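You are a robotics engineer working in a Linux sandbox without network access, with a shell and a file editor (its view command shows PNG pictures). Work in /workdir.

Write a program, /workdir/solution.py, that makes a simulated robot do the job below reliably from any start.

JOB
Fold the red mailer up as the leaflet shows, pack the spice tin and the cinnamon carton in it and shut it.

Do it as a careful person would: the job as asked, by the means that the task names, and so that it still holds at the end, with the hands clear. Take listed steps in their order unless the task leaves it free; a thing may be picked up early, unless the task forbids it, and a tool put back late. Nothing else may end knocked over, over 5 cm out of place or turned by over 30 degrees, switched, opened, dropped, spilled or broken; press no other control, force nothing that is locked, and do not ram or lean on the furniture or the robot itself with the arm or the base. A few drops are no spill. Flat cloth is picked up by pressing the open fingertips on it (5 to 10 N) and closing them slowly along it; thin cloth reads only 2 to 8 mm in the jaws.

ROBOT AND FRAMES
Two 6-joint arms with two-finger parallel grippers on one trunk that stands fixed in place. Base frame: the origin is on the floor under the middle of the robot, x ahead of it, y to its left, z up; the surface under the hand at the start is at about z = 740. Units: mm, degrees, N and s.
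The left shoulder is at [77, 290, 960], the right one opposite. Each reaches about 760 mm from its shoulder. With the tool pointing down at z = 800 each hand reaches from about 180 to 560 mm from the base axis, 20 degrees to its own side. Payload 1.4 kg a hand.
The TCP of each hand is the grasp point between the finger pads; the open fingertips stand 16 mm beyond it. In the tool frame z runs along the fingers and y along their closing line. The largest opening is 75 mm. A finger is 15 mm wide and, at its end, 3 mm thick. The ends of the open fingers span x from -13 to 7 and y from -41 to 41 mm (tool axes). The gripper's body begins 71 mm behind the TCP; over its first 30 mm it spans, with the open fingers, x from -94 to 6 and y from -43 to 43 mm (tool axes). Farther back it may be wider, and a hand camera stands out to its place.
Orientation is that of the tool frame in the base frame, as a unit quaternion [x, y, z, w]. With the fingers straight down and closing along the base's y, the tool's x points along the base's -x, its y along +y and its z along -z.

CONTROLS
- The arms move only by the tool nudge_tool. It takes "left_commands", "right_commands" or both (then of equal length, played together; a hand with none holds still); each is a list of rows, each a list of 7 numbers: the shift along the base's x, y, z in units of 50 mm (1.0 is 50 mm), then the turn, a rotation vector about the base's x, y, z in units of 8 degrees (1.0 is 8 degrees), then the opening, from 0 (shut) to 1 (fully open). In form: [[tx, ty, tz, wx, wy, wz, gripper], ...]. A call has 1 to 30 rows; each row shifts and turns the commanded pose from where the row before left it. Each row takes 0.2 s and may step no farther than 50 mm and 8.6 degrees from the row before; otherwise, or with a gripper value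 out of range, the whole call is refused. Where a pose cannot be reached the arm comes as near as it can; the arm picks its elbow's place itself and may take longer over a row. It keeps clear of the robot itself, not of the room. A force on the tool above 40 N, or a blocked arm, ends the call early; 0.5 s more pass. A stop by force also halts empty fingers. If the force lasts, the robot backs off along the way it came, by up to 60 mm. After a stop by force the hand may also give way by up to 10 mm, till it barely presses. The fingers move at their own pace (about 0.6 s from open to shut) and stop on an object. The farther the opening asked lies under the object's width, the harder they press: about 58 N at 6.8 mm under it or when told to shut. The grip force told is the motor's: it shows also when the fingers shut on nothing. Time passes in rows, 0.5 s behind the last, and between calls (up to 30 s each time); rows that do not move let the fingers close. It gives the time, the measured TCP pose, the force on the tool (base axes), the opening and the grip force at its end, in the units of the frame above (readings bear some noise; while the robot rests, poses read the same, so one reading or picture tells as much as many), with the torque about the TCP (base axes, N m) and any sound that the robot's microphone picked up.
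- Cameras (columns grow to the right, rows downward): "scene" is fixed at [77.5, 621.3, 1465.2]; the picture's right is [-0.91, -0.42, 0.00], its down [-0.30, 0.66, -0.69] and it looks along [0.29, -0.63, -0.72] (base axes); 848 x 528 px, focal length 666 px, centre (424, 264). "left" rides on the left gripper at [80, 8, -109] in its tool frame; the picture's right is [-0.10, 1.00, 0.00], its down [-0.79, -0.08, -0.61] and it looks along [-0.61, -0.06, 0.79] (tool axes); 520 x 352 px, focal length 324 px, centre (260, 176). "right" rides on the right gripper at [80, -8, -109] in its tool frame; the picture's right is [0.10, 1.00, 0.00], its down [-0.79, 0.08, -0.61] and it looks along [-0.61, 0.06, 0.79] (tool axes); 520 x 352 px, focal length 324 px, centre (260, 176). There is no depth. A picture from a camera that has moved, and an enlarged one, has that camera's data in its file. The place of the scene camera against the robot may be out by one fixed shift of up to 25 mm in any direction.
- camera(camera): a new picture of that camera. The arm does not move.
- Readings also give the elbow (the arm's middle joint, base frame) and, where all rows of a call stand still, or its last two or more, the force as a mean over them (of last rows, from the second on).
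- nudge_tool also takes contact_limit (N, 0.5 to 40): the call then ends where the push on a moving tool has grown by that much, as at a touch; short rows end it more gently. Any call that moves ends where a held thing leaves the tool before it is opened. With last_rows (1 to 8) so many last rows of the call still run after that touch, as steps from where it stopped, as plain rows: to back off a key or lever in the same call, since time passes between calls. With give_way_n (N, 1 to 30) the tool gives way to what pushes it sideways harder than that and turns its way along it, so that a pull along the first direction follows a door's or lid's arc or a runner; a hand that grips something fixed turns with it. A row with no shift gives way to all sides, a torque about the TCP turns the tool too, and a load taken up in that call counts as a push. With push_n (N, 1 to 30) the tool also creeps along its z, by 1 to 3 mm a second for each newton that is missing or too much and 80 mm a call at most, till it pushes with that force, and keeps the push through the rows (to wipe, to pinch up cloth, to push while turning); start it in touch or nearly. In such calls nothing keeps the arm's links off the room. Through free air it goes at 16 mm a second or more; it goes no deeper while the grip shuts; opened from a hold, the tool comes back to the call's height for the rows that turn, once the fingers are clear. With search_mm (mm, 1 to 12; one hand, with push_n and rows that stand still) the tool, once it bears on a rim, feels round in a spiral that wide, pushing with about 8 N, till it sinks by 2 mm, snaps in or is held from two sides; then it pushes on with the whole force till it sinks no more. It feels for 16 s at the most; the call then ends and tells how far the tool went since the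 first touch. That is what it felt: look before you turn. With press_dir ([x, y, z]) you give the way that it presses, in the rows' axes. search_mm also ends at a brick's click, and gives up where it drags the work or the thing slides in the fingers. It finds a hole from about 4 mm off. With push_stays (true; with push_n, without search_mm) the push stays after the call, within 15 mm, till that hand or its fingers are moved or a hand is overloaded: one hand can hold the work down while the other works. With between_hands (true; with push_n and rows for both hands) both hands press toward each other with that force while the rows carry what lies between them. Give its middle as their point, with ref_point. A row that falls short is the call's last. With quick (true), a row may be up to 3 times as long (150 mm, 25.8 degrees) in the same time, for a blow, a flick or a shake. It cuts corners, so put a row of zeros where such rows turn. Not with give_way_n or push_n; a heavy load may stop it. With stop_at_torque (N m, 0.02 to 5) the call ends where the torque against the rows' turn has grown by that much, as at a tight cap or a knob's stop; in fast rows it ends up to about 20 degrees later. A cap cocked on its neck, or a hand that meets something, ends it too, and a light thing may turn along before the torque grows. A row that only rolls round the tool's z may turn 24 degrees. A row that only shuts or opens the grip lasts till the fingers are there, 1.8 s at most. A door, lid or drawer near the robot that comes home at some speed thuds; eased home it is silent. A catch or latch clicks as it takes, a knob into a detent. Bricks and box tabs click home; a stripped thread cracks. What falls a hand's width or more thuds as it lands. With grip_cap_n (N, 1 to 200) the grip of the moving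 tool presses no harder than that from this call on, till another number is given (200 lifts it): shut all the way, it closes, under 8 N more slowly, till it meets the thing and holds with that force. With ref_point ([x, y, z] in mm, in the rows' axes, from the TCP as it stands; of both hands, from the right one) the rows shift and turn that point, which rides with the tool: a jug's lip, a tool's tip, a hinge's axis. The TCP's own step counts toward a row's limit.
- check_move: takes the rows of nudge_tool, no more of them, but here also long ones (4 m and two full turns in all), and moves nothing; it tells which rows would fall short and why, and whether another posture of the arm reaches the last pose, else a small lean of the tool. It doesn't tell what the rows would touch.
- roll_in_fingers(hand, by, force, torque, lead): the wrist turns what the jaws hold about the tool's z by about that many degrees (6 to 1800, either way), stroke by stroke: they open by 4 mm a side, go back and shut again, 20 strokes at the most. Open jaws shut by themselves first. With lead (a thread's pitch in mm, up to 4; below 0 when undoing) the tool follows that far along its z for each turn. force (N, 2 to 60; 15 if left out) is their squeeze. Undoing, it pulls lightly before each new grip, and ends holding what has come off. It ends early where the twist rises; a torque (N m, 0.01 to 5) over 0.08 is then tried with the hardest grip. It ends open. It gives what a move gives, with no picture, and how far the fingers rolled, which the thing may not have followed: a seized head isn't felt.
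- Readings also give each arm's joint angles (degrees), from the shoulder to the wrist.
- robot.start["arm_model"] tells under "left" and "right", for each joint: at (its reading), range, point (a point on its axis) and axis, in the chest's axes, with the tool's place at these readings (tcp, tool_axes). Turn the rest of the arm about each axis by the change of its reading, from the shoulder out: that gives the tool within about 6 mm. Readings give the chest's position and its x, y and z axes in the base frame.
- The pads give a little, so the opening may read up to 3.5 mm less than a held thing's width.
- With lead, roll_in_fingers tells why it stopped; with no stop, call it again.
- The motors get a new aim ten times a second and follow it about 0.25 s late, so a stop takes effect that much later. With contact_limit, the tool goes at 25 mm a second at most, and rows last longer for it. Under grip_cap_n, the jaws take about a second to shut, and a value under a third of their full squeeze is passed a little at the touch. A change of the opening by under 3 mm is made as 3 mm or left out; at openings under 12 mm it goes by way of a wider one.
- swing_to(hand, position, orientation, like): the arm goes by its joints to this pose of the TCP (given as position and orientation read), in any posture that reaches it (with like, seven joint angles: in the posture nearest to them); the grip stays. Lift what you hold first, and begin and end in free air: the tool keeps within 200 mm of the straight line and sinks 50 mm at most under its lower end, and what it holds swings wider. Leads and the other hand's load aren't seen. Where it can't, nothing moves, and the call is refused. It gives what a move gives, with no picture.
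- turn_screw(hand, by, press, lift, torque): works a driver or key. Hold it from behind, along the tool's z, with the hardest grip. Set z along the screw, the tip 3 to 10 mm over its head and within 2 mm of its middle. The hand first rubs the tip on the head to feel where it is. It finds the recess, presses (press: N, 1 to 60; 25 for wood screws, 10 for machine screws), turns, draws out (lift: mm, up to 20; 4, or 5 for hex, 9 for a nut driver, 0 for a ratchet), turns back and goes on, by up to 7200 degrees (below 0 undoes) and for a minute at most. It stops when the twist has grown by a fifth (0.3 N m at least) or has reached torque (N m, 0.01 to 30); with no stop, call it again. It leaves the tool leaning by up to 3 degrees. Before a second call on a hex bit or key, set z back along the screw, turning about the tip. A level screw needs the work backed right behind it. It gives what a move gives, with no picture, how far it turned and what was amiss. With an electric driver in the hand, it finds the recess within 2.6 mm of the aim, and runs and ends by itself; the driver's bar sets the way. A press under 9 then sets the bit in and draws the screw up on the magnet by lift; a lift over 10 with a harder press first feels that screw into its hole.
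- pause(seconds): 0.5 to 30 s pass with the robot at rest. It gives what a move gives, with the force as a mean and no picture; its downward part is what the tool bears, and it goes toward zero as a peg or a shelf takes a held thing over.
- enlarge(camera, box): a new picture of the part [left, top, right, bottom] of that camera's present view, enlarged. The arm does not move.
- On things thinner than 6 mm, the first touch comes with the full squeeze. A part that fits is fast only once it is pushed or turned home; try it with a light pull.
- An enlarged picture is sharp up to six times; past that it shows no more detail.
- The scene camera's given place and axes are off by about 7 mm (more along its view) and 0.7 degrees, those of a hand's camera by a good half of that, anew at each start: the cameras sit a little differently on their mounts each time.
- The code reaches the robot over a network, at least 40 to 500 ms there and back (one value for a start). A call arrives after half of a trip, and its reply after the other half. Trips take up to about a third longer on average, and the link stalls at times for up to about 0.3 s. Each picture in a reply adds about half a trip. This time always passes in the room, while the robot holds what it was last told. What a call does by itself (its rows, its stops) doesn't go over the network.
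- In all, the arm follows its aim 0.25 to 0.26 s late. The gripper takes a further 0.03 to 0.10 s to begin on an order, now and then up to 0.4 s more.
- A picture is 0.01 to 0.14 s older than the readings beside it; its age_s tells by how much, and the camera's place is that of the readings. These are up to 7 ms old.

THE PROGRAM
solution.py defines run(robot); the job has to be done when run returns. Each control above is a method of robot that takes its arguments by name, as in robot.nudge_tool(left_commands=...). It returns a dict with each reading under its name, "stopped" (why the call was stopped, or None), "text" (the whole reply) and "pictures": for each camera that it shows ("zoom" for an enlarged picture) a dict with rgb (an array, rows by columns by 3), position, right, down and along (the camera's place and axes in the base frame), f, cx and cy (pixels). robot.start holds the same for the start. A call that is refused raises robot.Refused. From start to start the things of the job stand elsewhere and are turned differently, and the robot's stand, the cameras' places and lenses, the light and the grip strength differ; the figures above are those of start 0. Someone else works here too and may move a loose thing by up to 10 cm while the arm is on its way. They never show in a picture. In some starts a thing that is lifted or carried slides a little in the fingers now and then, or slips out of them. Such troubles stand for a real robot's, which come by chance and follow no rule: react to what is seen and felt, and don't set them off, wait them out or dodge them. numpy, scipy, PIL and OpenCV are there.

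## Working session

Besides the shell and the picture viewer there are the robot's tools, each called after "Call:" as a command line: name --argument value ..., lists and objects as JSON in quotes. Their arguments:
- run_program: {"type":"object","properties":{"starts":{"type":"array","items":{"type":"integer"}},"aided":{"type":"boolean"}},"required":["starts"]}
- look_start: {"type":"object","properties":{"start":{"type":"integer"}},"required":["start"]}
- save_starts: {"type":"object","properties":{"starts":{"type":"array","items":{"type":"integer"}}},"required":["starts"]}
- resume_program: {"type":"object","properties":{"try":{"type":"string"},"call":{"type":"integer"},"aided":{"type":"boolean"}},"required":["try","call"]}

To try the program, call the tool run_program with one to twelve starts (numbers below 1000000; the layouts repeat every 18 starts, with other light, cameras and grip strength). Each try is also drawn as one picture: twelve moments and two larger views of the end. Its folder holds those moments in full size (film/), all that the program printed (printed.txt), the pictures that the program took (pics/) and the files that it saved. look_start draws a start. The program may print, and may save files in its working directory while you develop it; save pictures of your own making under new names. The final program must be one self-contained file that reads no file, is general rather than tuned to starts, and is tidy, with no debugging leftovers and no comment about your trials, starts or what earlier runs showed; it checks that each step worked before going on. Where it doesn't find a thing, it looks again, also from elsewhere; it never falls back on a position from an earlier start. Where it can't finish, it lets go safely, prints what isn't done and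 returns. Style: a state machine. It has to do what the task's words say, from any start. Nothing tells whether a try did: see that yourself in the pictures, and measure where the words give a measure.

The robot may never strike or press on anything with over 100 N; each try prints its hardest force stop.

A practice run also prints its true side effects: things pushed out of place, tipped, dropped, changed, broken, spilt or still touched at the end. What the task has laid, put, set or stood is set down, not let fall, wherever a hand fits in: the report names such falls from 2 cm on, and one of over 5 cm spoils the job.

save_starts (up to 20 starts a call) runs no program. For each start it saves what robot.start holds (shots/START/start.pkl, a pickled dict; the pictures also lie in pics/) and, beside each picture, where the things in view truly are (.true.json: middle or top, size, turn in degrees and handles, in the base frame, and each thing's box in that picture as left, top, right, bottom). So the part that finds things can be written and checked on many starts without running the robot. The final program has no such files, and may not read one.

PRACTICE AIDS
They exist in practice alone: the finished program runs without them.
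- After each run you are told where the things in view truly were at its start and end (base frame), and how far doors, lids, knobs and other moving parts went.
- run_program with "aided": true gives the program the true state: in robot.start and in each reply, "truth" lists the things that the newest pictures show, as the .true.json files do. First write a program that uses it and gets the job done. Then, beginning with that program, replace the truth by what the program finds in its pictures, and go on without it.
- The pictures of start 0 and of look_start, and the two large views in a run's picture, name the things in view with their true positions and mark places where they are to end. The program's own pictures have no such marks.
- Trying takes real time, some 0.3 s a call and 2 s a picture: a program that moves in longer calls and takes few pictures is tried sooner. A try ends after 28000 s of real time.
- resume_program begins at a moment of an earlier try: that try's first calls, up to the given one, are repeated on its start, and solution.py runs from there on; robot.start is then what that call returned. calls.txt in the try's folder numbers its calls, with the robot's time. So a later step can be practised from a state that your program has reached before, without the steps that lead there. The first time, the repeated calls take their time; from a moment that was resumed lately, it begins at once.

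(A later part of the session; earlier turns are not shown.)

```bash
cd /workdir; cat src/b_vision.py src/c_motion.py
```

```text
# ---------------------------------------------------------------- pictures

class View:
    """A picture with the pose of its camera, sorted into red card, bright background and dark robot."""

    def __init__(self, camera, picture):
        self.camera = camera
        self.rgb = np.asarray(picture["rgb"], np.float32)
        self.f, self.centre = picture["f"], vec(picture["cx"], picture["cy"])
        self.told = pose(picture["position"], frame(picture["along"], np.asarray(picture["right"], float)))
        self.pose = self.told
        self.smooth = cv2.GaussianBlur(self.rgb, (0, 0), 0.8)
        red = redness(self.smooth)
        bright = self.smooth[..., 1] > 0.45 * np.percentile(self.smooth[..., 1], 92)
        self.card = (red > 0.25).astype(np.float32) - ((red < 0.18) & bright)

    def pixel(self, points):
        local = (points - self.pose[:3, 3]) @ self.pose[:3, :3]
        return self.centre + self.f * local[..., :2] / np.maximum(local[..., 2:], 20)

    def on_level(self, pixels, z):
        rays = np.column_stack([(pixels - self.centre) / self.f, np.ones(len(pixels))]) @ self.pose[:3, :3].T
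        return self.pose[:3, 3] + rays * (z - self.pose[2, 3]) / np.minimum(rays[:, 2:], -1e-3)

    def pixel_rates(self, points, normals):
        """How fast each point's pixel moves along its normal under a twist of the point (shift, turn)."""
        local = (points - self.pose[:3, 3]) @ self.pose[:3, :3]
        depth = local[:, 2:]
        rate = self.f / depth * np.column_stack([normals, -(normals * local[:, :2] / depth).sum(1)])
        rate = rate @ self.pose[:3, :3].T
        return np.hstack([rate, np.cross(points, rate)])

    def silhouette(self, slabs, scale=1):
        mask = np.zeros((self.rgb.shape[0] * scale, self.rgb.shape[1] * scale), np.uint8)
        for solid in slabs:
            corners = np.clip(self.pixel(solid) * scale - 0.5, -9000, 9000)
            cv2.fillConvexPoly(mask, cv2.convexHull(np.round(corners.reshape(-1, 2) * 16).astype(np.int32)), 1, shift=4)
        return mask

    def covers(self, slabs, points):
        """Which points the slabs would hide or back, also beyond the picture's border."""
        wide = copy.copy(self)
        wide.f = self.f / 3
        return sample(wide.silhouette(slabs), wide.pixel(points[None]))[0] > 0


def redness(rgb):
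    return (rgb[..., 0] - rgb[..., 1]) / (rgb[..., 0] + rgb[..., 1] + 10)


def sample(image, pixels):
    pixels = (pixels - 0.5).astype(np.float32)
    return cv2.remap(image, pixels[..., 0], pixels[..., 1], cv2.INTER_LINEAR)


def folded_slabs(box, angles):
    return [apply(box @ T, SLABS[name]) for name, T in panel_poses(angles).items()]


def rim_samples(spacing=5.0):
    """Points along the panels' rims, in pairs on both faces, with the rim's direction and the panel's number."""
    rows = []
    for number, (_, _, _, outline) in enumerate(PANELS.values()):
        for a, b in zip(outline, np.roll(outline, -1, 0)):
            count = int(np.linalg.norm(b - a) / spacing)
            rows += [(*(a + (b - a) * (i + 0.5) / count), z, *unit(b - a), 0, number)
                     for i in range(count) for z in (0, CARD)]
    rows = np.array(rows)
    return rows[:, :3], rows[:, 3:6], rows[:, 6].astype(int)


def carried_by(name):
    return {name} | carried_by(PANELS[name][0]) if name else set()


RIM, RIM_DIRECTION, RIM_PANEL = rim_samples()
RIM_SENSE = np.sign([cv2.contourArea(np.float32(panel[3]), True) for panel in PANELS.values()])
RIM_TURNS_WITH = np.array([[crease in carried_by(name) for crease in CREASES] for name in PANELS])[RIM_PANEL]


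def outline_points(view, box, angles):
    """The rim points that lie on the mailer's silhouette: their numbers, places, pixels and outward normals."""
    poses = (box @ np.array([*map(panel_poses(angles).get, PANELS)]))[RIM_PANEL]
    points = np.einsum("nij,nj->ni", poses[:, :3, :3], RIM) + poses[:, :3, 3]
    pixels = view.pixel(points)
    along = view.pixel(points + np.einsum("nij,nj->ni", poses[:, :3, :3], RIM_DIRECTION)) - pixels
    normals = along[:, ::-1] * (1, -1) / (np.linalg.norm(along, axis=1)[:, None] + 1e-9)
    probes = pixels[:, None] + normals[:, None] * vec(-4, -2.5, -0.9, 0.9, 2.5, 4)[:, None]
    covered = sample(view.silhouette(folded_slabs(box, angles), 2), 2 * probes) > 0
    outward = covered[:, 1:3].all(1) & ~covered[:, 3:].any(1)
    inward = covered[:, 3:5].all(1) & ~covered[:, :3].any(1)
    normals[inward] *= -1
    outermost = ((pixels - pixels[np.arange(len(pixels)) ^ 1]) * normals).sum(1) >= 0
    in_picture = ((pixels > 5) & (pixels < vec(*view.rgb.shape[1::-1]) - 5)).all(1)
    numbers = np.flatnonzero((outward | inward) & outermost & in_picture)
    return numbers, points[numbers], pixels[numbers], normals[numbers]


def card_edges(view, pixels, normals, reach):
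    """How far along each normal, within its reach, red card gives way to the background; NaN where it doesn't."""
    steps = np.arange(-np.ceil(reach.max()) - 3, np.ceil(reach.max()) + 3.1, 0.5)
    colours = sample(view.rgb, pixels[:, None] + steps[:, None] * normals[:, None])
    green, red = colours[..., 1], redness(colours)
    valid = (red[:, :-12] > 0.22) & (red[:, 12:] < 0.1) & (green[:, 12:] > 1.5 * green[:, :-12] + 15)
    offset = steps[6:-6] / reach[:, None]
    strength = (green[:, 7:-5] - green[:, 5:-7]) * np.exp(-offset ** 2) * (valid & (abs(offset) <= 1))
    rows, window = np.arange(len(pixels))[:, None], strength.argmax(1)[:, None] + np.arange(2, 11)
    weight = np.maximum(green[rows, window + 1] - green[rows, window - 1], 0) ** 2 + 1e-6
    return np.where(strength.max(1) > 2, (weight * steps[window]).sum(1) / weight.sum(1), np.nan)


def fingertip_pixel(view, expected):
    """The apex of the dark fingertip near the expected pixel, or None."""
    corner = np.round(expected - (24, 22)).astype(int)
    patch = cv2.resize(view.rgb[corner[1]:corner[1] + 44, corner[0]:corner[0] + 48, 0], None, fx=4, fy=4)
    dark, light = np.percentile(patch[-24:], 3), np.percentile(patch[:100], 25)
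    count, labels = cv2.connectedComponents((patch < (dark + light) / 2).astype(np.uint8))
    if light < 1.6 * dark + 10 or count < 2:
        return None
    ys, xs = np.nonzero(labels == np.bincount(labels[-1], minlength=count)[1:].argmax() + 1)
    top = ys < ys.min() + 12
    if ys.min() == 0 or not 170 < top.sum() < 380:
        return None
    return corner + (vec(xs[top].mean(), ys[top].mean()) + 0.5) / 4


# ---------------------------------------------------------------- what the robot believes

def turn_twists(points, axes):
    axes = np.radians(axes)
    return np.hstack([np.cross(points, axes), axes])


def frame_twists(T):
    axes = T[:3, :3].T
    return np.vstack([np.hstack([axes, 0 * axes]), turn_twists(T[:3, 3], axes)])


class Belief:
    """One Kalman filter for the joints' offsets, the cameras' mounts, the mailer's pose and its crease angles."""

    JOINTS = {"left": slice(0, 6), "right": slice(6, 12)}
    MOUNT = {"left": slice(12, 18), "right": slice(18, 24), "scene": slice(24, 30)}
    JITTER, BOX, ANGLES = slice(30, 36), slice(36, 42), slice(42, 58)
    APEX = vec(3.4, 39.0, 15.2)

    def __init__(self, told_mounts):
        self.told_mount = told_mounts
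        self.state = np.zeros(58)
        self.cov = np.diag(np.r_[[0.5, 0.8, 1, 1.3, 1.4, 2.2] * 2, [3, 3, 3, 0.3, 0.3, 0.3] * 2,
                                 [13, 13, 13, 0.6, 0.6, 0.6], [0.1] * 28] ** 2)

    def reset(self, where, values, spread):
        where = np.atleast_1d(np.arange(len(self.state))[where])
        self.state[where] = values
        self.cov[where], self.cov[:, where] = 0, 0
        self.cov[where, where] = np.square(spread)

    @property
    def place(self):
        """The mailer's x, y and heading."""
        return self.state[self.BOX][[0, 1, 5]]

    @property
    def box(self):
        x, y, z, roll, pitch, heading = self.state[self.BOX]
        return pose((x, y, TABLE + z), rot(Z, heading) @ rot((roll, pitch, 0), 1.0))

    @property
    def angles(self):
        return dict(zip(CREASES, self.state[self.ANGLES]))

    def expect_place(self, place, shift, turn, tilt=0.1):
        self.reset(self.BOX, (*place[:2], 0, 0, 0, place[2]), (shift, shift, 0.1 + tilt, tilt, tilt, turn))

    def expect_angle(self, name, angle, spread):
        self.reset(self.ANGLES.start + CREASES.index(name), angle, spread)

    def true_tool(self, hand, read):
        """Where the tool truly is when the motors read this pose."""
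        _, points, axes, _ = arm_posture(hand, read)
        weight = (axes * np.cross(apply(read, (-40, 0, -110)) - points, -Z)).sum(1)
        sag = vec(0, 0.0009, 0.0018, 0.009, 0, 0) * weight + vec(0, 0, 0, 0, 0.35, 0.3) * np.tanh(weight / 11)
        for point, axis, offset in reversed(list(zip(points, axes, self.state[self.JOINTS[hand]] + sag))):
            read = about(point, axis, offset) @ read
        return read

    def reading_for(self, hand, wanted):
        read = wanted
        for _ in range(2):
            read = wanted @ inv(self.true_tool(hand, read)) @ read
        return read

    def aim_view(self, view):
        """Sets the view's camera pose, and gives the twist of the picture's content for each part of the state."""
        twists = np.zeros((len(self.state), 6))
        view.pose = view.told
        if view.camera in HANDS:
            read = view.told @ inv(self.told_mount[view.camera])
            view.pose = self.true_tool(view.camera, read) @ self.told_mount[view.camera]
            twists[self.JOINTS[view.camera]] = -turn_twists(*arm_posture(view.camera, read)[1:3])
        view.pose = view.pose @ twist(self.state[self.MOUNT[view.camera]]) @ twist(self.state[self.JITTER])
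        twists[self.MOUNT[view.camera]] = twists[self.JITTER] = -frame_twists(view.pose)
        return twists

    def sight_fingertips(self, view):
        """The open fingertips show how a hand's camera sits on its mount."""
        mount = self.MOUNT[view.camera]
        for side in (1, -1):
            tip = np.tile(self.APEX * (1, side, 1), (2, 1))
            view.pose = self.told_mount[view.camera] @ twist(self.state[mount])
            expected = view.pixel(tip[0])
            seen = fingertip_pixel(view, expected)
            if seen is None:
                continue
            rates = np.zeros((2, len(self.state)))
            rates[:, mount] = -view.pixel_rates(tip, np.eye(2)) @ frame_twists(view.pose).T
            spread = rates @ self.cov @ rates.T + 0.6 ** 2 * np.eye(2)
            if (seen - expected) @ np.linalg.solve(spread, seen - expected) < 16:
                gain = self.cov @ rates.T @ np.linalg.inv(spread)
                self.state = self.state + gain @ (seen - expected)
                self.cov = self.cov - gain @ rates @ self.cov

    def fit(self, view, guess=None):
        """Fits the mailer's silhouette to the picture. Gives the share of its edges found, and their number."""
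        jitter = 0.1 if view.camera == "scene" else 1.0
        self.reset(self.JITTER, 0, jitter * vec(0.9, 0.9, 0.9, 0.2, 0.2, 0.2))
        prior, prior_weight, cov = self.state.copy(), np.linalg.inv(self.cov), self.cov
        if guess is not None:
            self.state[self.BOX][[0, 1, 5]] = guess
        for limit in (30, 24, 18, 11, 7, 4, 3, 3):
            twists, box, poses = self.aim_view(view), self.box, panel_poses(self.angles)
            twists[self.BOX] = frame_twists(box)
            twists[self.BOX][:3, :3] = np.eye(3)
            creases = [(box @ poses[name], name) for name in CREASES]
            twists[self.ANGLES] = turn_twists([apply(T, PANELS[name][1]) for T, name in creases],
                                              [T[:3, :3] @ CREASE_AXIS[name] for T, name in creases])
            numbers, points, pixels, normals = outline_points(view, box, self.angles)
            if len(numbers) < 12:
                self.state = prior
                return 0.0, 0
            rates = view.pixel_rates(points, normals) @ twists.T
            rates[:, self.ANGLES] *= RIM_TURNS_WITH[numbers]
            reach = np.clip(3 * np.sqrt(((rates @ self.cov) * rates).sum(1)), 3, limit)
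            miss = card_edges(view, pixels, normals, reach)
            found = ~np.isnan(miss)
            rates, miss, scale = rates[found], miss[found], reach[found] / 4
            step = np.zeros(len(prior))
            for _ in range(4):
                weight = 0.4 / (scale ** 2 + (miss - rates @ step) ** 2)
                cov = np.linalg.inv(prior_weight + rates.T @ (rates * weight[:, None]))
                step = cov @ (rates.T @ (weight * miss) - prior_weight @ (self.state - prior))
            self.state = self.state + step
        self.cov = cov
        self.aim_view(view)
        in_sight = (sample(view.card, pixels[:, None] + normals[:, None] * vec(-4, 4)[:, None]) != 0).all(1)
        close = int((abs(miss) < 1.5).sum())
        return close / max(in_sight.sum(), close, 1), close

    def agreement(self, views, angles):
        """Red pixels less background pixels that the mailer would cover if it were folded by these angles."""
        return sum(float((view.card * view.silhouette(folded_slabs(self.box, angles))).sum()) for view in views)

    def scan_angle(self, views, name, candidates):
        """Takes the crease's angle that explains the pictures best."""
        scores = np.array([self.agreement(views, {**self.angles, name: angle}) for angle in candidates])
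        near_best = np.asarray(candidates)[scores > scores.max() - 40]
        self.expect_angle(name, near_best[abs(near_best - self.angles[name]).argmin()], 3 + np.ptp(near_best) / 3)

    def search_place(self, views, middle, shift, turn):
        """The place, within this shift and turn of the middle, where the mailer as folded explains the pictures best."""
        poses = np.array([*map(panel_poses(self.angles).get, PANELS)])[RIM_PANEL[::10]]
        outward = np.cross(RIM_DIRECTION[::10], Z) * RIM_SENSE[RIM_PANEL[::10], None]
        inner, outer = (np.einsum("nij,nj->ni", poses[:, :3, :3], RIM[::10] + margin * outward) + poses[:, :3, 3]
                        for margin in (-7, 9))
        maps = [cv2.GaussianBlur(view.card, (0, 0), 1.5) for view in views]
        for view in views:
            self.aim_view(view)
        for step, step_turn in ((14, 6), (4, 2)):
            offsets = np.arange(-shift, shift + 1, step)
            spots = np.array([(middle[0] + a, middle[1] + b, TABLE) for a in offsets for b in offsets])
            best = (-np.inf, middle)
            for heading in middle[2] + np.arange(-turn, turn + 1, step_turn):
                box, score = pose((*middle[:2], TABLE), rot(Z, heading)), 0
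                for view, image in zip(views, maps):
                    free = ~view.covers(folded_slabs(box, self.angles), apply(box, outer))
                    for points, sign in ((inner, 1), (outer[free], -1)):
                        seen = sign * sample(image, view.pixel(spots[:, None] + points @ box[:3, :3].T))
                        score = score + np.minimum(seen, 0.3 * seen).sum(1)
                best = max(best, (score.max(), (*spots[score.argmax(), :2], heading)))
            middle, shift, turn = best[1], 16, 6
        return vec(*middle)


# ---------------------------------------------------------------- moving the arms

class Snag(Exception):
    """A step did not go as planned."""


STIFFNESS = vec(80, 80, 80, 20, 15, 10)
FRICTION = vec(0.12, 0.5, 0.4, 0.2, 0.28, 0.2)
OPEN, SHUT = 75.0, 0.0
TIP = vec(2, 0, 16)


class Path:
    """Rows for one hand: the true pose wanted, the opening, and the force that the fingertips are to exert."""

    def __init__(self, hand, row):
        self.hand, self.rows, self.last = hand, [], row

    def to(self, *poses, step=42, turn=7.5, grip=None, push=(0, 0, 0)):
        for goal in poses:
            start, opening, force = self.last
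            count = int(np.ceil(max(np.linalg.norm(goal[:3, 3] - start[:3, 3]) / step,
                                    np.linalg.norm(turn_between(start, goal)) / turn,
                                    np.linalg.norm(force - push) / 4, 1)))
            self.rows += [(blend(start, goal, share), opening if grip is None else grip, force + share * (push - force))
                          for share in np.arange(1, count + 1) / count]
            self.last = self.rows[-1]
        return self

    def stay(self, seconds, grip=None):
        self.last = (self.last[0], self.last[1] if grip is None else grip, self.last[2])
        self.rows += [self.last] * int(round(seconds / 0.2))
        return self


class Rig:
    """The two arms and their cameras, driven in true poses."""

    def __init__(self, robot):
        self.robot, self.reading = robot, dict(robot.start)
        self.belief = Belief({hand: inv(self.read(hand)) @ self.view(hand).told for hand in HANDS})
        self.aim, self.row, self.sense = {}, {}, {}
        for hand in HANDS:
            self.restart(hand, self.width(hand))

    def restart(self, hand, opening):
        self.aim[hand], self.sense[hand] = self.read(hand), np.zeros(6)
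        self.row[hand] = (self.tool(hand), opening, np.zeros(3))

    def call(self, control, **arguments):
        self.reading.update(getattr(self.robot, control)(**arguments))
        return self.reading

    def read(self, hand):
        return pose(self.reading[hand + "_position"], Rotation.from_quat(self.reading[hand + "_orientation"]).as_matrix())

    def tool(self, hand):
        return self.belief.true_tool(hand, self.read(hand))

    def width(self, hand):
        return self.reading[hand + "_gripper_width"]

    def lag(self, hand):
        """From where the fingertips are to where they should be."""
        return apply(self.row[hand][0], TIP) - apply(self.tool(hand), TIP)

    def view(self, camera):
        return View(camera, self.reading["pictures"][camera])

    def look(self, camera):
        self.call("camera", camera=camera)
        view = self.view(camera)
        self.belief.aim_view(view)
        return view

    def path(self, hand):
        return Path(hand, self.row[hand])

    def aims(self, hand, rows):
        """The motors' aims for these rows: offset so that the soft joints overcome their friction and exert the force."""
        aims, sense = [], self.sense[hand]
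        before = arm_posture(hand, self.belief.reading_for(hand, self.row[hand][0]))[3]
        for goal, _, force in rows:
            aim = self.belief.reading_for(hand, goal)
            _, points, axes, angles = arm_posture(hand, aim)
            sense, before = np.clip(sense + (angles - before) / 0.35, -1, 1), angles
            torques = (axes * np.cross(apply(aim, TIP) - points, force)).sum(1) / 1000
            for point, axis, offset in reversed(list(zip(points, axes, np.degrees(torques / STIFFNESS) + FRICTION * sense))):
                aim = about(point, axis, offset) @ aim
            if arm_posture(hand, aim)[0] < -1:
                raise Snag(f"the {hand} hand cannot reach {np.round(goal[:3, 3])}")
            aims.append(aim)
        return aims, sense

    def run(self, *paths, **options):
        """Plays the paths together."""
        length = max(len(path.rows) for path in paths)
        rows = {path.hand: path.rows + [path.last] * (length - len(path.rows)) for path in paths}
        plans = {hand: self.aims(hand, rows[hand]) for hand in rows}
        commands = {hand: [] for hand in rows}
        for i in range(length):
            steps = {hand: (plans[hand][0][i][:3, 3] - self.aim[hand][:3, 3], turn_between(self.aim[hand], plans[hand][0][i]))
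                     for hand in rows}
            parts = 1 + int(max(max(np.linalg.norm(shift) / 49.5, np.linalg.norm(turn) / 8.5) for shift, turn in steps.values()))
            for hand, (shift, turn) in steps.items():
                commands[hand] += [np.r_[shift / 50 / parts, turn / 8 / parts, rows[hand][i][1] / OPEN].tolist()] * parts
                self.aim[hand] = plans[hand][0][i]
        for hand in rows:
            self.row[hand], self.sense[hand] = rows[hand][-1], plans[hand][1]
        for first in range(0, len(commands[paths[0].hand]), 30):
            batch = {hand: commands[hand][first:first + 30] for hand in rows}
            reply = self.call("nudge_tool", **{hand + "_commands": batch[hand] for hand in rows}, **options)
            short = [reply.pop(key) for key in list(reply) if "out of reach" in key]
            if reply["stopped"] or short:
                for hand in rows:
                    self.restart(hand, batch[hand][-1][6] * OPEN)
                raise Snag(f"a move ended early: {reply['stopped'] or short}")

    def try_run(self, *paths, **options):
        """Plays the paths, and tells whether they ran to their end."""
        try:
            self.run(*paths, **options)
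        except Snag:
            return False
        return True

    def wait(self, seconds):
        self.call("pause", seconds=seconds)
```

```bash
cd /workdir; cat src/e_job.py
```

```text
# ---------------------------------------------------------------- hand poses in the mailer's frame
# Poses are written for the left hand; `Job.at` mirrors them for the right.

FLIP = np.diag([1.0, -1, 1, 1])


def flat_hand(lean, swing=0.0, forward=0.0):
    """Fingers closing along v and camera to the front; tipped to the front, leant out, then swung round to the front."""
    return rot(Z, swing) @ rot(X, -lean) @ rot(Y, -forward) @ DOWN


def edge_hand(lean, forward=0.0):
    """Fingers closing along u and camera to the side; leant out to the side, then to the front."""
    return rot(Y, -forward) @ rot(X, -lean) @ frame(-Z, Y)


def tip_at(point, rotation, tip=TIP):
    return pose(np.asarray(point, float) - rotation @ tip, rotation)


def finger(rotation, direction, opening=OPEN):
    """The tip, in the tool's frame, of the finger that lies farther in this direction."""
    return TIP + np.sign(rotation[:, 1] @ direction) * opening / 2 * Y


def standing(u, v, rotation):
    """The pose with the fingertips' lower corner on the card."""
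    return tip_at((u, v, CARD), rotation, vec(0.5 - 5.5 * np.sign(rotation[2, 0]), 0, TIP[2]))


def front_hold(angle, radius):
    """The pose that pinches the front wall, standing at this angle, with the fingertips this far from its crease."""
    return about(vec(-HALF_DEPTH, 0, CARD / 2), Y, angle - 90) @ tip_at((-HALF_DEPTH, 58, radius), edge_hand(30))


def raised(T, height):
    return pose(height * Z) @ T


def down(newtons):
    return -newtons * Z


# ---------------------------------------------------------------- the job

class Job:
    def __init__(self, robot):
        self.rig = Rig(robot)

    @property
    def belief(self):
        return self.rig.belief

    def at(self, hand, T):
        return self.belief.box @ (T if hand == "left" else FLIP @ T @ FLIP)

    def towards(self, hand, direction):
        return self.belief.box[:3, :3] @ (vec(1, SIGN[hand], 1) * direction)

    def room(self, hand, poses):
        return min(room(hand, self.at(hand, T)) for T in poses)

    def easiest(self, hand, options, poses):
        """The first option whose poses are within easy reach, or else the one that comes nearest to that."""
        return max(options, key=lambda option: min(self.room(hand, poses(option)), 10))

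    def unturned(self, hand):
        """The turn that takes most of the mailer's heading out of a hand's pose."""
        return rot(Z, -0.6 * SIGN[hand] * self.belief.place[2])

    def go(self, hand, *poses, **options):
        return self.rig.path(hand).to(*[self.at(hand, T) for T in poses], **options)

    def press(self, hand, T, newtons, grip=SHUT):
        """The path that comes down gently on the card at T and presses on it."""
        return (self.go(hand, raised(T, 70), grip=grip).to(self.at(hand, raised(T, 12)))
                .to(self.at(hand, raised(T, -2)), step=5).to(self.at(hand, T), push=down(newtons)))

    def rise(self, hand, height):
        path = self.rig.path(hand)
        return path.to(path.last[0]).to(raised(path.last[0], height))

    def lookout(self, hand):
        return tip_at((-40, 175, 165), self.unturned(hand) @ edge_hand(0))

    def inspect(self, hands=HANDS, shift=6, **expected):
        """Looks at the mailer and measures its place and the creases named, each given as (expected, least, most)."""
        belief, ranges = self.belief, {name.replace("_", " "): angles for name, angles in expected.items()}
        for name, (angle, _, _) in ranges.items():
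            belief.expect_angle(name, angle, 5)
        views = [self.rig.look(hand) for hand in hands]
        belief.expect_place(belief.place, shift, shift / 3)
        for _ in range(2):
            if shift > 8:
                belief.expect_place(belief.search_place(views, belief.place, 42, 18), 6, 2)
            for name, (_, least, most) in ranges.items():
                belief.scan_angle(views, name, np.arange(least, most + 1, 4.0))
        return [belief.fit(view) for view in views]

    def look_over(self, **options):
        self.rig.run(*[self.go(hand, self.lookout(hand), grip=OPEN) for hand in HANDS])
        return self.inspect(**options)

    def prise(self, hand, flap, edge, outward, camera_side, tip_back, most):
        """One open finger pins the card, the other pinches a flat flap's edge and rocks it up; it stays a little raised."""
        rig, gap = self.rig, 6
        upright = rot(np.cross(Z, camera_side), tip_back) @ frame(-Z, camera_side)
        pin, bite = edge + (gap - OPEN) * outward + CARD * Z, OPEN - gap

        def rocked(angle, opening=OPEN):
            return tip_at(pin, rot(np.cross(outward, Z), angle) @ upright, finger(upright, -outward, opening) + 4 * X)

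        most = next((a for a in range(most, 16, -4) if self.room(hand, [rocked(a)]) > 5), 16)
        rig.run(self.go(hand, raised(rocked(0), 100), raised(rocked(0), 60), grip=OPEN))
        self.inspect([hand], 8)
        for attempt in range(5):
            rig.run(self.go(hand, raised(rocked(-2), 12), step=25))
            trim = pose(rig.lag(hand) * (1, 1, 0))
            for level, angle in ((-2.2 - 0.8 * (attempt % 2), 20), (-1.0, most)):
                def pinching(tilt, opening):
                    return trim @ self.at(hand, rocked(tilt, opening))

                path = rig.path(hand).to(pinching(level, OPEN), step=5, push=rig.row[hand][2])
                path.to(path.last[0], push=down(12)).to(pinching(level, bite), push=down(12), grip=bite - 3).stay(0.8)
                path.to(pinching(0.5, bite), push=down(12), grip=bite - 22, turn=1.5)
                path.to(pinching(angle, bite - angle / 8), push=down(12)).stay(0.2)
                rig.try_run(path, grip_cap_n=7)
                rig.try_run(rig.path(hand).stay(0.4, grip=OPEN).to(pinching(angle / 2, OPEN), push=down(6)))
            rig.run(self.rise(hand, 15).to(self.at(hand, raised(rocked(0), 60))), grip_cap_n=200)
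            self.inspect([hand], 4, **{flap: (9, 0, 60)})
            if self.belief.angles[flap] > 7:
                return
        raise Snag(f"the {flap} does not come off the table")

    # ------------------------------------------------------------ states

    def survey(self):
        rig, belief = self.rig, self.belief
        rig.run(*[rig.path(hand).to(pose((340, SIGN[hand] * 140, 1000), DOWN), grip=OPEN) for hand in HANDS])
        views = [rig.look(hand) for hand in HANDS] + [rig.look("scene")]
        for view in views[:2]:
            belief.sight_fingertips(view)
        belief.expect_place(belief.search_place(views, (380, 0, 0), 224, 54), 40, 10)
        for view in views:
            belief.fit(view, belief.search_place([view], belief.place, 42, 6))
        nearest = min(solid[..., 0].min() for solid in folded_slabs(belief.box, {}))
        self.bench = vec(max(385, nearest + 130), 0, 0)
        return "prise_wing"

    def draw_near(self):
        """Both hands press lightly on the floor and draw the blank toward the robot."""
        spot, pull = standing(-5, 68, edge_hand(33)), pose(-50 * X)
        self.rig.run(*[self.press(hand, spot, 6).to(pull @ self.at(hand, spot), step=6, push=down(6) - 3 * X).stay(0.2)
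                       .to(pull @ self.at(hand, raised(spot, 60))) for hand in HANDS])
        self.belief.expect_place(self.belief.place - (35, 0, 0), 20, 5)
        self.look_over(shift=20)
        return "prise_wing"

    def prise_wing(self):
        hand = min(HANDS, key=lambda side: np.linalg.norm(self.at(side, pose((190, 143, 0)))[:2, 3] - (77, SIGN[side] * 290)))
        back = next((b for b in (5, 12, 20) if self.room(hand, [tip_at((190, 110, 12), flat_hand(-a, 0, b)) for a in (0, 22)]) > 5), None)
        if back is None:
            return "draw_near"
        self.worker = hand
        self.rig.run(*[self.go(side, tip_at((-10, 130, 150), self.unturned(side) @ edge_hand(15))) for side in HANDS])
        self.prise(hand, hand + " wing", vec(190, 143.3, 0), Y, -X, back, 40)
        return "raise_back"

    def raise_back(self):
        """The lower open finger slides under the raised wing and swings the lid and the back wall up."""
        rig, hand, holder = self.rig, self.worker, OTHER[self.worker]
        fan = next((f for f in (0, 10, 20, 30, 40) if self.room(hand, [tip_at((195, 100, 32), flat_hand(54, 0, f))]) > 12), 48)

        def scoop(angle, v, z=0):
            rotation = rot(Y, -0.35 * angle) @ flat_hand(54, 0, fan * (1 - angle / 130))
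            return tip_at((HALF_DEPTH + 133 * cos(angle), v, z + 133 * sin(angle)), rotation, finger(rotation, -Z))

        rig.run(self.go(hand, scoop(0, 156, 70), scoop(0, 156, 15), grip=OPEN),
                self.press(holder, standing(-25, 55, self.unturned(holder) @ edge_hand(28)), 14))
        rig.run(self.go(hand, scoop(0, 154, 3), step=5).to(self.at(hand, scoop(0, 130, 3)), self.at(hand, scoop(0, 102, 6)), step=8))
        rig.run(self.go(hand, scoop(8, 96), scoop(18, 90), scoop(30, 85), step=12))
        rig.run(self.go(hand, *[scoop(a, 85) for a in (45, 60, 72, 84, 94)], step=30).stay(1.5))
        rig.run(self.go(hand, *[scoop(a, 85) for a in (76, 56, 36)], scoop(36, 170)))
        rig.run(self.rise(holder, 60), self.go(hand, tip_at((90, 190, 150), flat_hand(40, 20))))
        self.look_over(shift=12, back=(45, 0, 72), lid=(5, -8, 32), **{hand + " wing": (20, 0, 60)})
        return "crease_back"

    def crease_back(self):
        """Bends the back wall over to its stop for a while, so that it stays nearly upright."""
        rig, hand, holder = self.rig, self.worker, OTHER[self.worker]
        first = self.belief.angles["back"] - 18

        def behind(angle, v=65, swings=None):
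            swing = np.interp(angle, (first, 135), swings or (first_swing, last_swing))
            radius = np.interp(angle, (30, 70, 105, 140), (110, 135, 135, 95))
            return tip_at((HALF_DEPTH + radius * cos(angle), v, radius * sin(angle)), flat_hand(50, swing))

        first_swing = self.easiest(hand, (0, 15, 30, 45), lambda s: [behind(first, v, (s, s)) for v in (65, 175)])
        last_swing = self.easiest(hand, (10, -5, -20, -35, -50), lambda s: [behind(145, 65, (s, s))])
        stand = self.easiest(holder, [standing(-8, 182, rot(Z, s) @ edge_hand(38)) for s in (0, 10, -10, 20, -20, 30, -30)],
                             lambda T: [T, raised(T, 70)])
        rig.run(self.go(hand, tip_at((50, 190, 140), flat_hand(30, first_swing)), behind(first, 175), grip=SHUT),
                self.press(holder, stand, 22, grip=OPEN))
        rig.run(self.go(hand, behind(first), *[behind(a) for a in (50, 70, 88, 105, 120, 134, 147)], step=30)
                .to(self.at(hand, behind(147)), push=self.towards(hand, vec(-1.5, 0, -2))))
        rig.wait(5)
        rig.run(self.go(hand, *[behind(a) for a in (125, 105, 85, 64)], behind(64, 180)))
        rig.run(self.rise(holder, 60), self.go(hand, tip_at((60, 210, 130), flat_hand(40, first_swing))))
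        self.look_over(shift=12, back=(78, 0, 92), lid=(8, -8, 32), **{hand + " wing": (25, 0, 60)})
        return "centre"

    def centre(self):
        """Carries the mailer by a wing to where both hands can work on it."""
        rig, hand, belief = self.rig, self.worker, self.belief
        angles = {**belief.angles, "left wing": min(belief.angles[hand + " wing"], 20)}
        wing = panel_poses(angles)["left wing"]
        hold = wing @ tip_at((188, 108, CARD / 2), rot(Y, 90) @ edge_hand(50))
        outside = hold @ pose(-60 * Z)
        rig.run(self.go(hand, pose((-50, 30, 0)) @ outside, outside, grip=OPEN),
                self.go(OTHER[hand], tip_at((-50, 200, 170), self.unturned(OTHER[hand]) @ edge_hand(10))))
        rig.run(self.go(hand, hold, step=25).stay(1.0, grip=SHUT))
        start = self.at(hand, raised(hold, 18))
        belief.expect_place(self.bench, 20, 8)
        rig.run(rig.path(hand).to(start, step=10).to(self.at(hand, raised(hold, 18)), step=15, turn=3).stay(0.4),
                rig.path(OTHER[hand]).stay(0.2).to(self.at(OTHER[hand], tip_at((-50, 200, 170), edge_hand(10))), step=15, turn=3))
        rig.run(self.go(hand, hold, step=6).stay(0.4))
        rig.run(rig.path(hand).stay(0.6, grip=OPEN).to(self.at(hand, outside), self.at(hand, pose((-60, 30, 0)) @ outside)))
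        self.look_over(shift=20, back=(belief.angles["back"], 60, 92), lid=(belief.angles["lid"], -8, 32), **{hand + " wing": (20, 0, 60)})
        return "raise_front"

    def raise_front(self):
        rig, hand, holder = self.rig, "left", "right"
        rig.run(self.press(holder, standing(-15, 58, edge_hand(40)), 24))
        self.prise(hand, "front", vec(-124, 60, 0), -X, Y, 20, 28)
        rotation = self.easiest(hand, [edge_hand(25, forward) for forward in (42, 36, 30)],
                                lambda R: [tip_at((-134, 58, 5), R, finger(R, -X))])

        def behind(angle, radius):
            return tip_at((-HALF_DEPTH - radius * cos(angle), 58, radius * sin(angle)), rotation, finger(rotation, -X))

        path = self.go(hand, raised(behind(4, 74), 50), raised(behind(4, 74), 10)).to(self.at(hand, behind(4, 72)), step=5)
        path.to(self.at(hand, behind(5, 56)), step=8)
        for angle in (18, 35, 52, 70):
            path.to(self.at(hand, behind(angle, 53)), step=6, push=self.towards(hand, 6 * vec(sin(angle + 5), 0, cos(angle + 5))))
        rig.run(path.stay(2))
        rig.run(self.go(hand, behind(45, 55), front_hold(55, 26), grip=62, step=15))
        rig.run(self.rise(holder, 90))
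        rig.run(self.go(hand, front_hold(55, 26), push=down(4)).stay(1.0, grip=SHUT))
        rig.run(self.go(hand, *[front_hold(a, 26) for a in (75, 92, 104)], push=down(5)), self.go(holder, self.lookout(holder), grip=OPEN))
        rig.wait(3)
        rig.run(self.go(hand, front_hold(92, 26), push=down(5)).to(self.at(hand, front_hold(92, 26)), push=down(18)))
        self.belief.expect_angle("front", 90, 1.5)
        self.inspect([holder], 8, back=(76, 56, 92))
        return "right_ears"

    def hold_front(self, hand):
        """Pinches the front wall upright and presses the mailer down on the table."""
        rig, hold = self.rig, front_hold(92, 26)
        rig.run(self.go(hand, raised(hold, 80), grip=40).to(self.at(hand, hold), step=25).stay(1.0, grip=SHUT)
                .to(self.at(hand, hold), push=down(18)))

    def release_front(self, hand):
        path = self.rig.path(hand)
        self.rig.run(path.to(path.last[0]).stay(0.6, grip=40).to(raised(path.last[0], 80)))

    def fold_ears(self, hand):
        rig = self.rig
        for wall, end in (("front", -1), ("back", 1)):
            hinge = vec(end * (HALF_DEPTH + 30 * cos(self.belief.angles[wall])), 95, 30)

            def behind(angle, radius=36, gap=5):
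                swing = np.interp(angle, (10, 120), (15, 42) if wall == "back" else (0, 18))
                return tip_at(hinge + radius * vec(-end * sin(angle), cos(angle), 0) + gap * vec(end * cos(angle), sin(angle), 0),
                              flat_hand(57, swing))

            start = behind(0, 36, 36 if wall == "front" else 26)
            rig.run(self.go(hand, pose((0, 60, 40)) @ start, grip=SHUT).to(self.at(hand, start), step=30)
                    .to(*[self.at(hand, behind(a)) for a in (15, 45, 75, 100, 122, 145)], step=16)
                    .to(self.at(hand, behind(145)), push=self.towards(hand, -3 * vec(end * cos(145), sin(145), 0))))
            rig.wait(4)
            rig.run(self.go(hand, behind(115), behind(85), behind(65, 40, 20), tip_at((end * 10, 185, 55), flat_hand(57, 15))))
            self.belief.expect_angle(f"{hand} {wall} ear", 78, 8)
        rig.run(self.go(hand, self.lookout(hand), grip=OPEN))
        self.inspect([hand], **{f"{hand} {wall} ear": (78, 0, 110) for wall in ("front", "back")})

    def right_ears(self):
        self.fold_ears("right")
        return "left_ears"

    def left_ears(self):
        self.hold_front("right")
        self.release_front("left")
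        self.fold_ears("left")
        return "left_wall"

    def roll_wall(self, hand):
        """Swings a side flap up and rolls it over the ears with one finger while the other keeps the outer wall upright."""
        rig, holder, u = self.rig, OTHER[hand], -22
        held = rig.row[holder][0]
        tilted = about(self.at(holder, pose((0, HALF_WIDTH, 0)))[:3, 3], SIGN[hand] * self.belief.box[:3, 0], 10) @ held

        def jaws(v, z, lean, opening):
            rotation = flat_hand(lean, 0, np.interp(lean, (0, 50), (20, 10)))
            return self.at(hand, tip_at((u, v, z), rotation, finger(rotation, -Y, opening)))

        def pushing(newtons, angle):
            return self.towards(hand, newtons * vec(0, -sin(angle), cos(angle)))

        rig.run(rig.path(holder).to(held, push=down(3)).to(tilted, turn=3, push=down(3)),
                rig.path(hand).to(jaws(246, 110, 45, 0), jaws(246, 30, 45, 0), grip=SHUT).to(jaws(244, 12, 45, 0), step=10))
        rig.run(rig.path(hand).to(jaws(203, 12, 48, 0), step=12))
        rig.run(rig.path(holder).to(held, turn=3, push=down(3)).to(held, push=down(18)))
        path = rig.path(hand)
        for angle, opening in ((15, 0), (30, 0), (45, 0), (62, 58), (78, 58), (92, 58)):
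            path.to(jaws(HALF_WIDTH + 105 * cos(angle), 105 * sin(angle), 50, opening), step=12, grip=opening, push=pushing(2.5, angle))
            if angle in (45, 92):
                rig.run(path)
                path = rig.path(hand)
        for roll, lean, opening, newtons in ((22, 56, 58, 5), (45, 56, 57, 6), (68, 46, 56, 6), (90, 32, 53, 6), (106, 25, 50, 5),
                                             (122, 17, 43, 4), (137, 12, 36, 3), (152, 6, 28, 2), (167, 2, 19, 0), (180, 0, 9, 0)):
            v, z = vec(95, 66) + 41 * vec(-sin(roll), cos(roll)) + 4 * vec(cos(roll), sin(roll))
            path.to(jaws(v, z, lean, opening), step=6, turn=4, grip=opening, push=pushing(newtons, 90 + min(roll, 90)))
            if roll in (45, 90, 122, 152):
                rig.run(path)
                path = rig.path(hand)
        self.path_left, self.jaws = None, None
        self.click(hand, jaws, path)

    def click(self, hand, jaws, path):
        self.rig.run(path.stay(1.0, grip=SHUT))

    def left_wall(self):
        self.roll_wall("left")
        self.rig.run(self.rig.path("left").stay(0.6, grip=40).to(raised(self.rig.row["left"][0], 90)))
        return "right_wall"

    def right_wall(self):
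        self.hold_front("left")
        self.release_front("right")
        self.roll_wall("right")
        self.rig.run(self.rig.path("right").stay(0.6, grip=40).to(raised(self.rig.row["right"][0], 90)))
        self.release_front("left")
        self.look_over()
        return None

    def step(self, state):
        return getattr(self, state)()

    def work(self, state="survey"):
        while state:
            state = self.step(state)
```

```bash
cd /workdir; cat dev/build.py dev/harness.py dev/mk2.sh dev/tr.sh dev/x4.py; ls dev; ls
```

```text
"""build.py [extra.py ...] [--resume RUN CALL] [--begin STATE] [--stop a,b] [--final]"""
import sys,glob,pickle,base64,zlib
a=sys.argv[1:]
def opt(n,k):
    if n not in a: return None
    i=a.index(n);v=a[i+1:i+1+k];del a[i:i+1+k];return v
res,beg,stop,final=opt('--resume',2),opt('--begin',1),opt('--stop',1),opt('--final',0)
src=''.join(open(f).read() for f in sorted(glob.glob('src/*.py')))
if final is None:
    R=None
    if res:
        run=sorted(glob.glob('runs/%s*'%res[0]))[-1];R=base64.b64encode(zlib.compress(pickle.load(open(run+'/snaps.pkl','rb'))[int(res[1])])).decode();print(run)
    src+='\nRESUME=%r\nBEGIN=%r\nSTOP=%r\n'%(R,beg and beg[0],stop[0].split(',') if stop else [])+open('dev/harness.py').read()+''.join('\n'+open('dev/'+f).read() for f in a)
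compile(src,'solution.py','exec');open('solution.py','w').write(src)
import pickle,base64,zlib,traceback
np.set_printoptions(precision=1,suppress=True,linewidth=200)
class Dev:
    """wraps the robot: counts calls, keeps truth, writes trace"""
    def __init__(s,robot):
        s.robot=robot;s.start=robot.start;s.Refused=robot.Refused;s.n=0;s.truth={};s.t=open('trace.txt','w');s.snaps={};s.job=None;s.note(robot.start);s.pics=[]
    def note(s,r):
        for t in r.get('truth',[]): s.truth[t['name'].replace('red mailer ','')]=t
    def angles(s):
        if 'red mailer' not in s.truth: return ''
        ab=lambda n:''.join(w[0] for w in n.split()).upper() if ' ' in n else n
        m=s.truth['red mailer']
        return f"[{m['centre'][0]:.0f} {m['centre'][1]:.0f} {m['centre'][2]:.0f} {m['yaw']+90:.0f} t{m['tilt']}] "+' '.join(f"{ab(n)}={t['now']:.0f}" for n,t in sorted(s.truth.items()) if 'now' in t and abs(t['now'])>1.5)
    def log(s,t): s.t.write(t+'\n');s.t.flush()
    def __getattr__(s,name):
        def f(**kw):
            r=getattr(s.robot,name)(**kw);s.n+=1;s.note(r);g=s.job.rig;old=g.reading;g.reading={**old,**r};t=f"{s.n:3d} {r.get('time_s',0):5.1f} {sys._getframe(3).f_code.co_name if name=='nudge_tool' else name} "
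            Bi=inv(g.belief.box)
            for h in HANDS:
                if h+'_commands' in kw: t+=f"{h[0]}:{np.round(apply(Bi@g.tool(h),TIP)).astype(int)} lag{np.round(g.lag(h)@Bi[:3,:3].T).astype(int)} F{np.round(r[h+'_wrist_force']@Bi[:3,:3].T).astype(int)} w{r[h+'_gripper_width']:.0f} "
            if 'camera' in kw: t+=kw['camera']+' '
            for k,v in r.items():
                if (v is not None) and not(k.startswith(('left_','right_','chest','left joints','right joints')) or k in('time_s','text','pictures','truth','arm_model','taken')): t+=f"<{k}:{str(v)[:75]}> "
            for w in('click','thud','crack','sound','hear'):
                if w in r.get('text','') and w not in t: i=r['text'].index(w);t+=f"<TEXT {r['text'][max(0,i-30):i+40]!r}> "
            s.log(t+(s.angles() if 'camera' not in kw else ''));g.reading=old
            return r
        return f
    def snap(s,state):
        j=s.job;g=j.rig
        d=dict(job={k:v for k,v in j.__dict__.items() if k not in('rig','step')},belief=g.belief.__dict__,aim=g.aim,row=g.row,sense=g.sense,reading={k:v for k,v in g.reading.items() if k not in('pictures','truth','text')},truth=s.truth,n=s.n,state=state)
        s.snaps[s.n]=pickle.dumps(d);pickle.dump(s.snaps,open('snaps.pkl','wb'));s.log(f'--- {state} @{s.n}')
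import sys
_fit=Belief.fit
def fit_dbg(self,view,guess=None):
    before=(self.state.copy(),self.cov.copy())
    r=_fit(self,view,guess);im=np.ascontiguousarray(view.rgb[...,::-1].astype(np.uint8))
    for sl in folded_slabs(self.box,self.angles): cv2.polylines(im,[np.round((np.clip(view.pixel(sl[1]),-2000,2000)-.5)*8).astype(np.int32)],1,(0,255,255),1,cv2.LINE_AA,3)
    cv2.imwrite(f'fit_{DEV.n:03d}_{view.camera}.jpg',im)
    DEV.log(f"    fit {r[0]:.2f}/{r[1]} {self.place} "+' '.join(f"{''.join(w[0] for w in n.split())}={a:.0f}" for n,a in self.angles.items() if abs(a)>1.5))
    return r
Belief.fit=fit_dbg
def shot(cam='scene',P=(0,0,40),half=170):
    g=DEV.job.rig
    if cam!='scene': return DEV.camera(camera=cam)
    v=View.__new__(View);v.__dict__.update(DEV.job.scene_view);P=apply(g.belief.box,P);u=v.pixel(P);w=half*v.f/((P-v.pose[:3,3])@v.pose[:3,2])
    DEV.enlarge(camera='scene',box=[int(x) for x in(max(0,u[0]-w*1.6),max(0,u[1]-w),min(848,u[0]+w*1.6),min(528,u[1]+w))])
def run(robot):
    global DEV
    DEV=Dev(robot);state='survey'
    if RESUME:
        d=pickle.loads(zlib.decompress(base64.b64decode(RESUME)));job=Job.__new__(Job);job.__dict__.update(d['job'])
        g=job.rig=Rig.__new__(Rig);g.robot=DEV;g.reading=d['reading'];g.aim,g.row,g.sense=d['aim'],d['row'],d['sense'];g.belief=Belief.__new__(Belief);g.belief.__dict__.update(d['belief'])
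        DEV.truth=d['truth'];DEV.n=d['n'];state=BEGIN or d['state']
    else:
        job=Job(DEV);v=job.rig.view('scene');v.rgb=v.smooth=v.card=None;job.scene_view=v.__dict__
    DEV.job=job
    step=job.step
    def traced(state):
        if state in STOP: return None
        DEV.job.__dict__.pop('step',None);DEV.snap(state);job.step=traced
        return step(state)
    job.step=traced
    try: job.work(state)
    except Exception: DEV.log(traceback.format_exc());print(traceback.format_exc().strip().splitlines()[-1][:160], "in", [f.name for f in traceback.extract_tb(sys.exc_info()[2])][3:])
    job.__dict__.pop('step',None);DEV.snap('end')
#!/bin/bash
# parallel mock on all (or given) starts
cd /workdir; S=(${@:-$(seq 0 17)}); h=$(( (${#S[@]}+1)/2 ))
OMP_NUM_THREADS=1 MOCKDIR=/tmp/mock python3 dev/mock.py ${S[@]:0:$h} > /tmp/m1.txt 2>&1 &
OMP_NUM_THREADS=1 MOCKDIR=/tmp/mock2 python3 dev/mock.py ${S[@]:$h} > /tmp/m2.txt 2>&1; wait
cat /tmp/m1.txt /tmp/m2.txt | python3 -c "
import sys,re,collections
d=collections.OrderedDict();ok=[]
for l in sys.stdin:
    l=l.rstrip()
    m=re.match(r'start (\d+) (\d+)s',l)
    if m: ok.append(m[1]+':'+m[2]+'s');continue
    m=re.match(r'(\D+?) (\d+:-?\d+@.*)',l)
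    if m: d.setdefault(m[1],[]).extend(m[2].split())
    elif not re.match(r'\d+s \d+ calls',l): print(l)
print(*ok)
for k,v in d.items(): print(k,*sorted(v,key=lambda x:float(x.split(':')[1].split('@')[0]))[:5],'(%d)'%len(v))
"
#!/bin/bash
# tr.sh [run-prefix] [sed range] [width]
cd /workdir; [ "$1" = last ] && r=$(ls -d runs/* | tail -1) || r=$(ls -d runs/${1:-}* | tail -1)
grep -v "^  File\|^    [a-z~^]*[.(^~ ].*(\|^ *[~^]*$" $r/trace.txt | sed -n "${2:-1,\$}p" | sed 's/\[ */[/g; s/  */ /g' | cut -c1-${3:-190}
def exp(self):
    rig=self.rig;hand='left';u=-22
    def jaws(v, z, lean, opening):
        rotation = flat_hand(lean, 0, np.interp(lean, (0, 50), (20, 10)))
        return self.at(hand, tip_at((u, v, z), rotation, finger(rotation, -Y, opening)))
    rig.run(rig.path(hand).to(jaws(91,32,0,9),step=8))
    rig.run(rig.path(hand).stay(1.2,grip=0),grip_cap_n=32)
    for lean in(-6,-12,-18,-24):
        rig.run(rig.path(hand).to(jaws(91,31,lean,9+34*sin(-lean*.7)),turn=3,push=down(12)).stay(.4))
    rig.run(rig.path(hand).stay(.6,grip=45),grip_cap_n=200)
    rig.run(rig.path(hand).to(jaws(78,32,0,45)).to(jaws(78,110,0,45)))
    T=tip_at((0,92,69),edge_hand(15,5))
    rig.run(self.press(hand,T,8))
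    for n in(16,24):
        rig.run(self.go(hand,T,push=down(n)).stay(.4))
    rig.run(self.rise(hand,50))
Job.exp=exp
a1.py
a2.py
a3.py
a4.py
a5.py
a6.py
a7.py
a8.py
build.py
cl.py
e1.py
e2.py
e3.py
e4.py
e5.py
e6.py
geo0.py
hand.py
harness.py
ld.py
lib0.py
mk.py
mk2.sh
mock.py
model.py
mont.py
pnp.pkl
pnp.py
rect.py
t1.py
tr.sh
w.py
x1.py
x2.py
x3.py
x4.py
dev
pics
runs
shots
solution.py
src
start0
```

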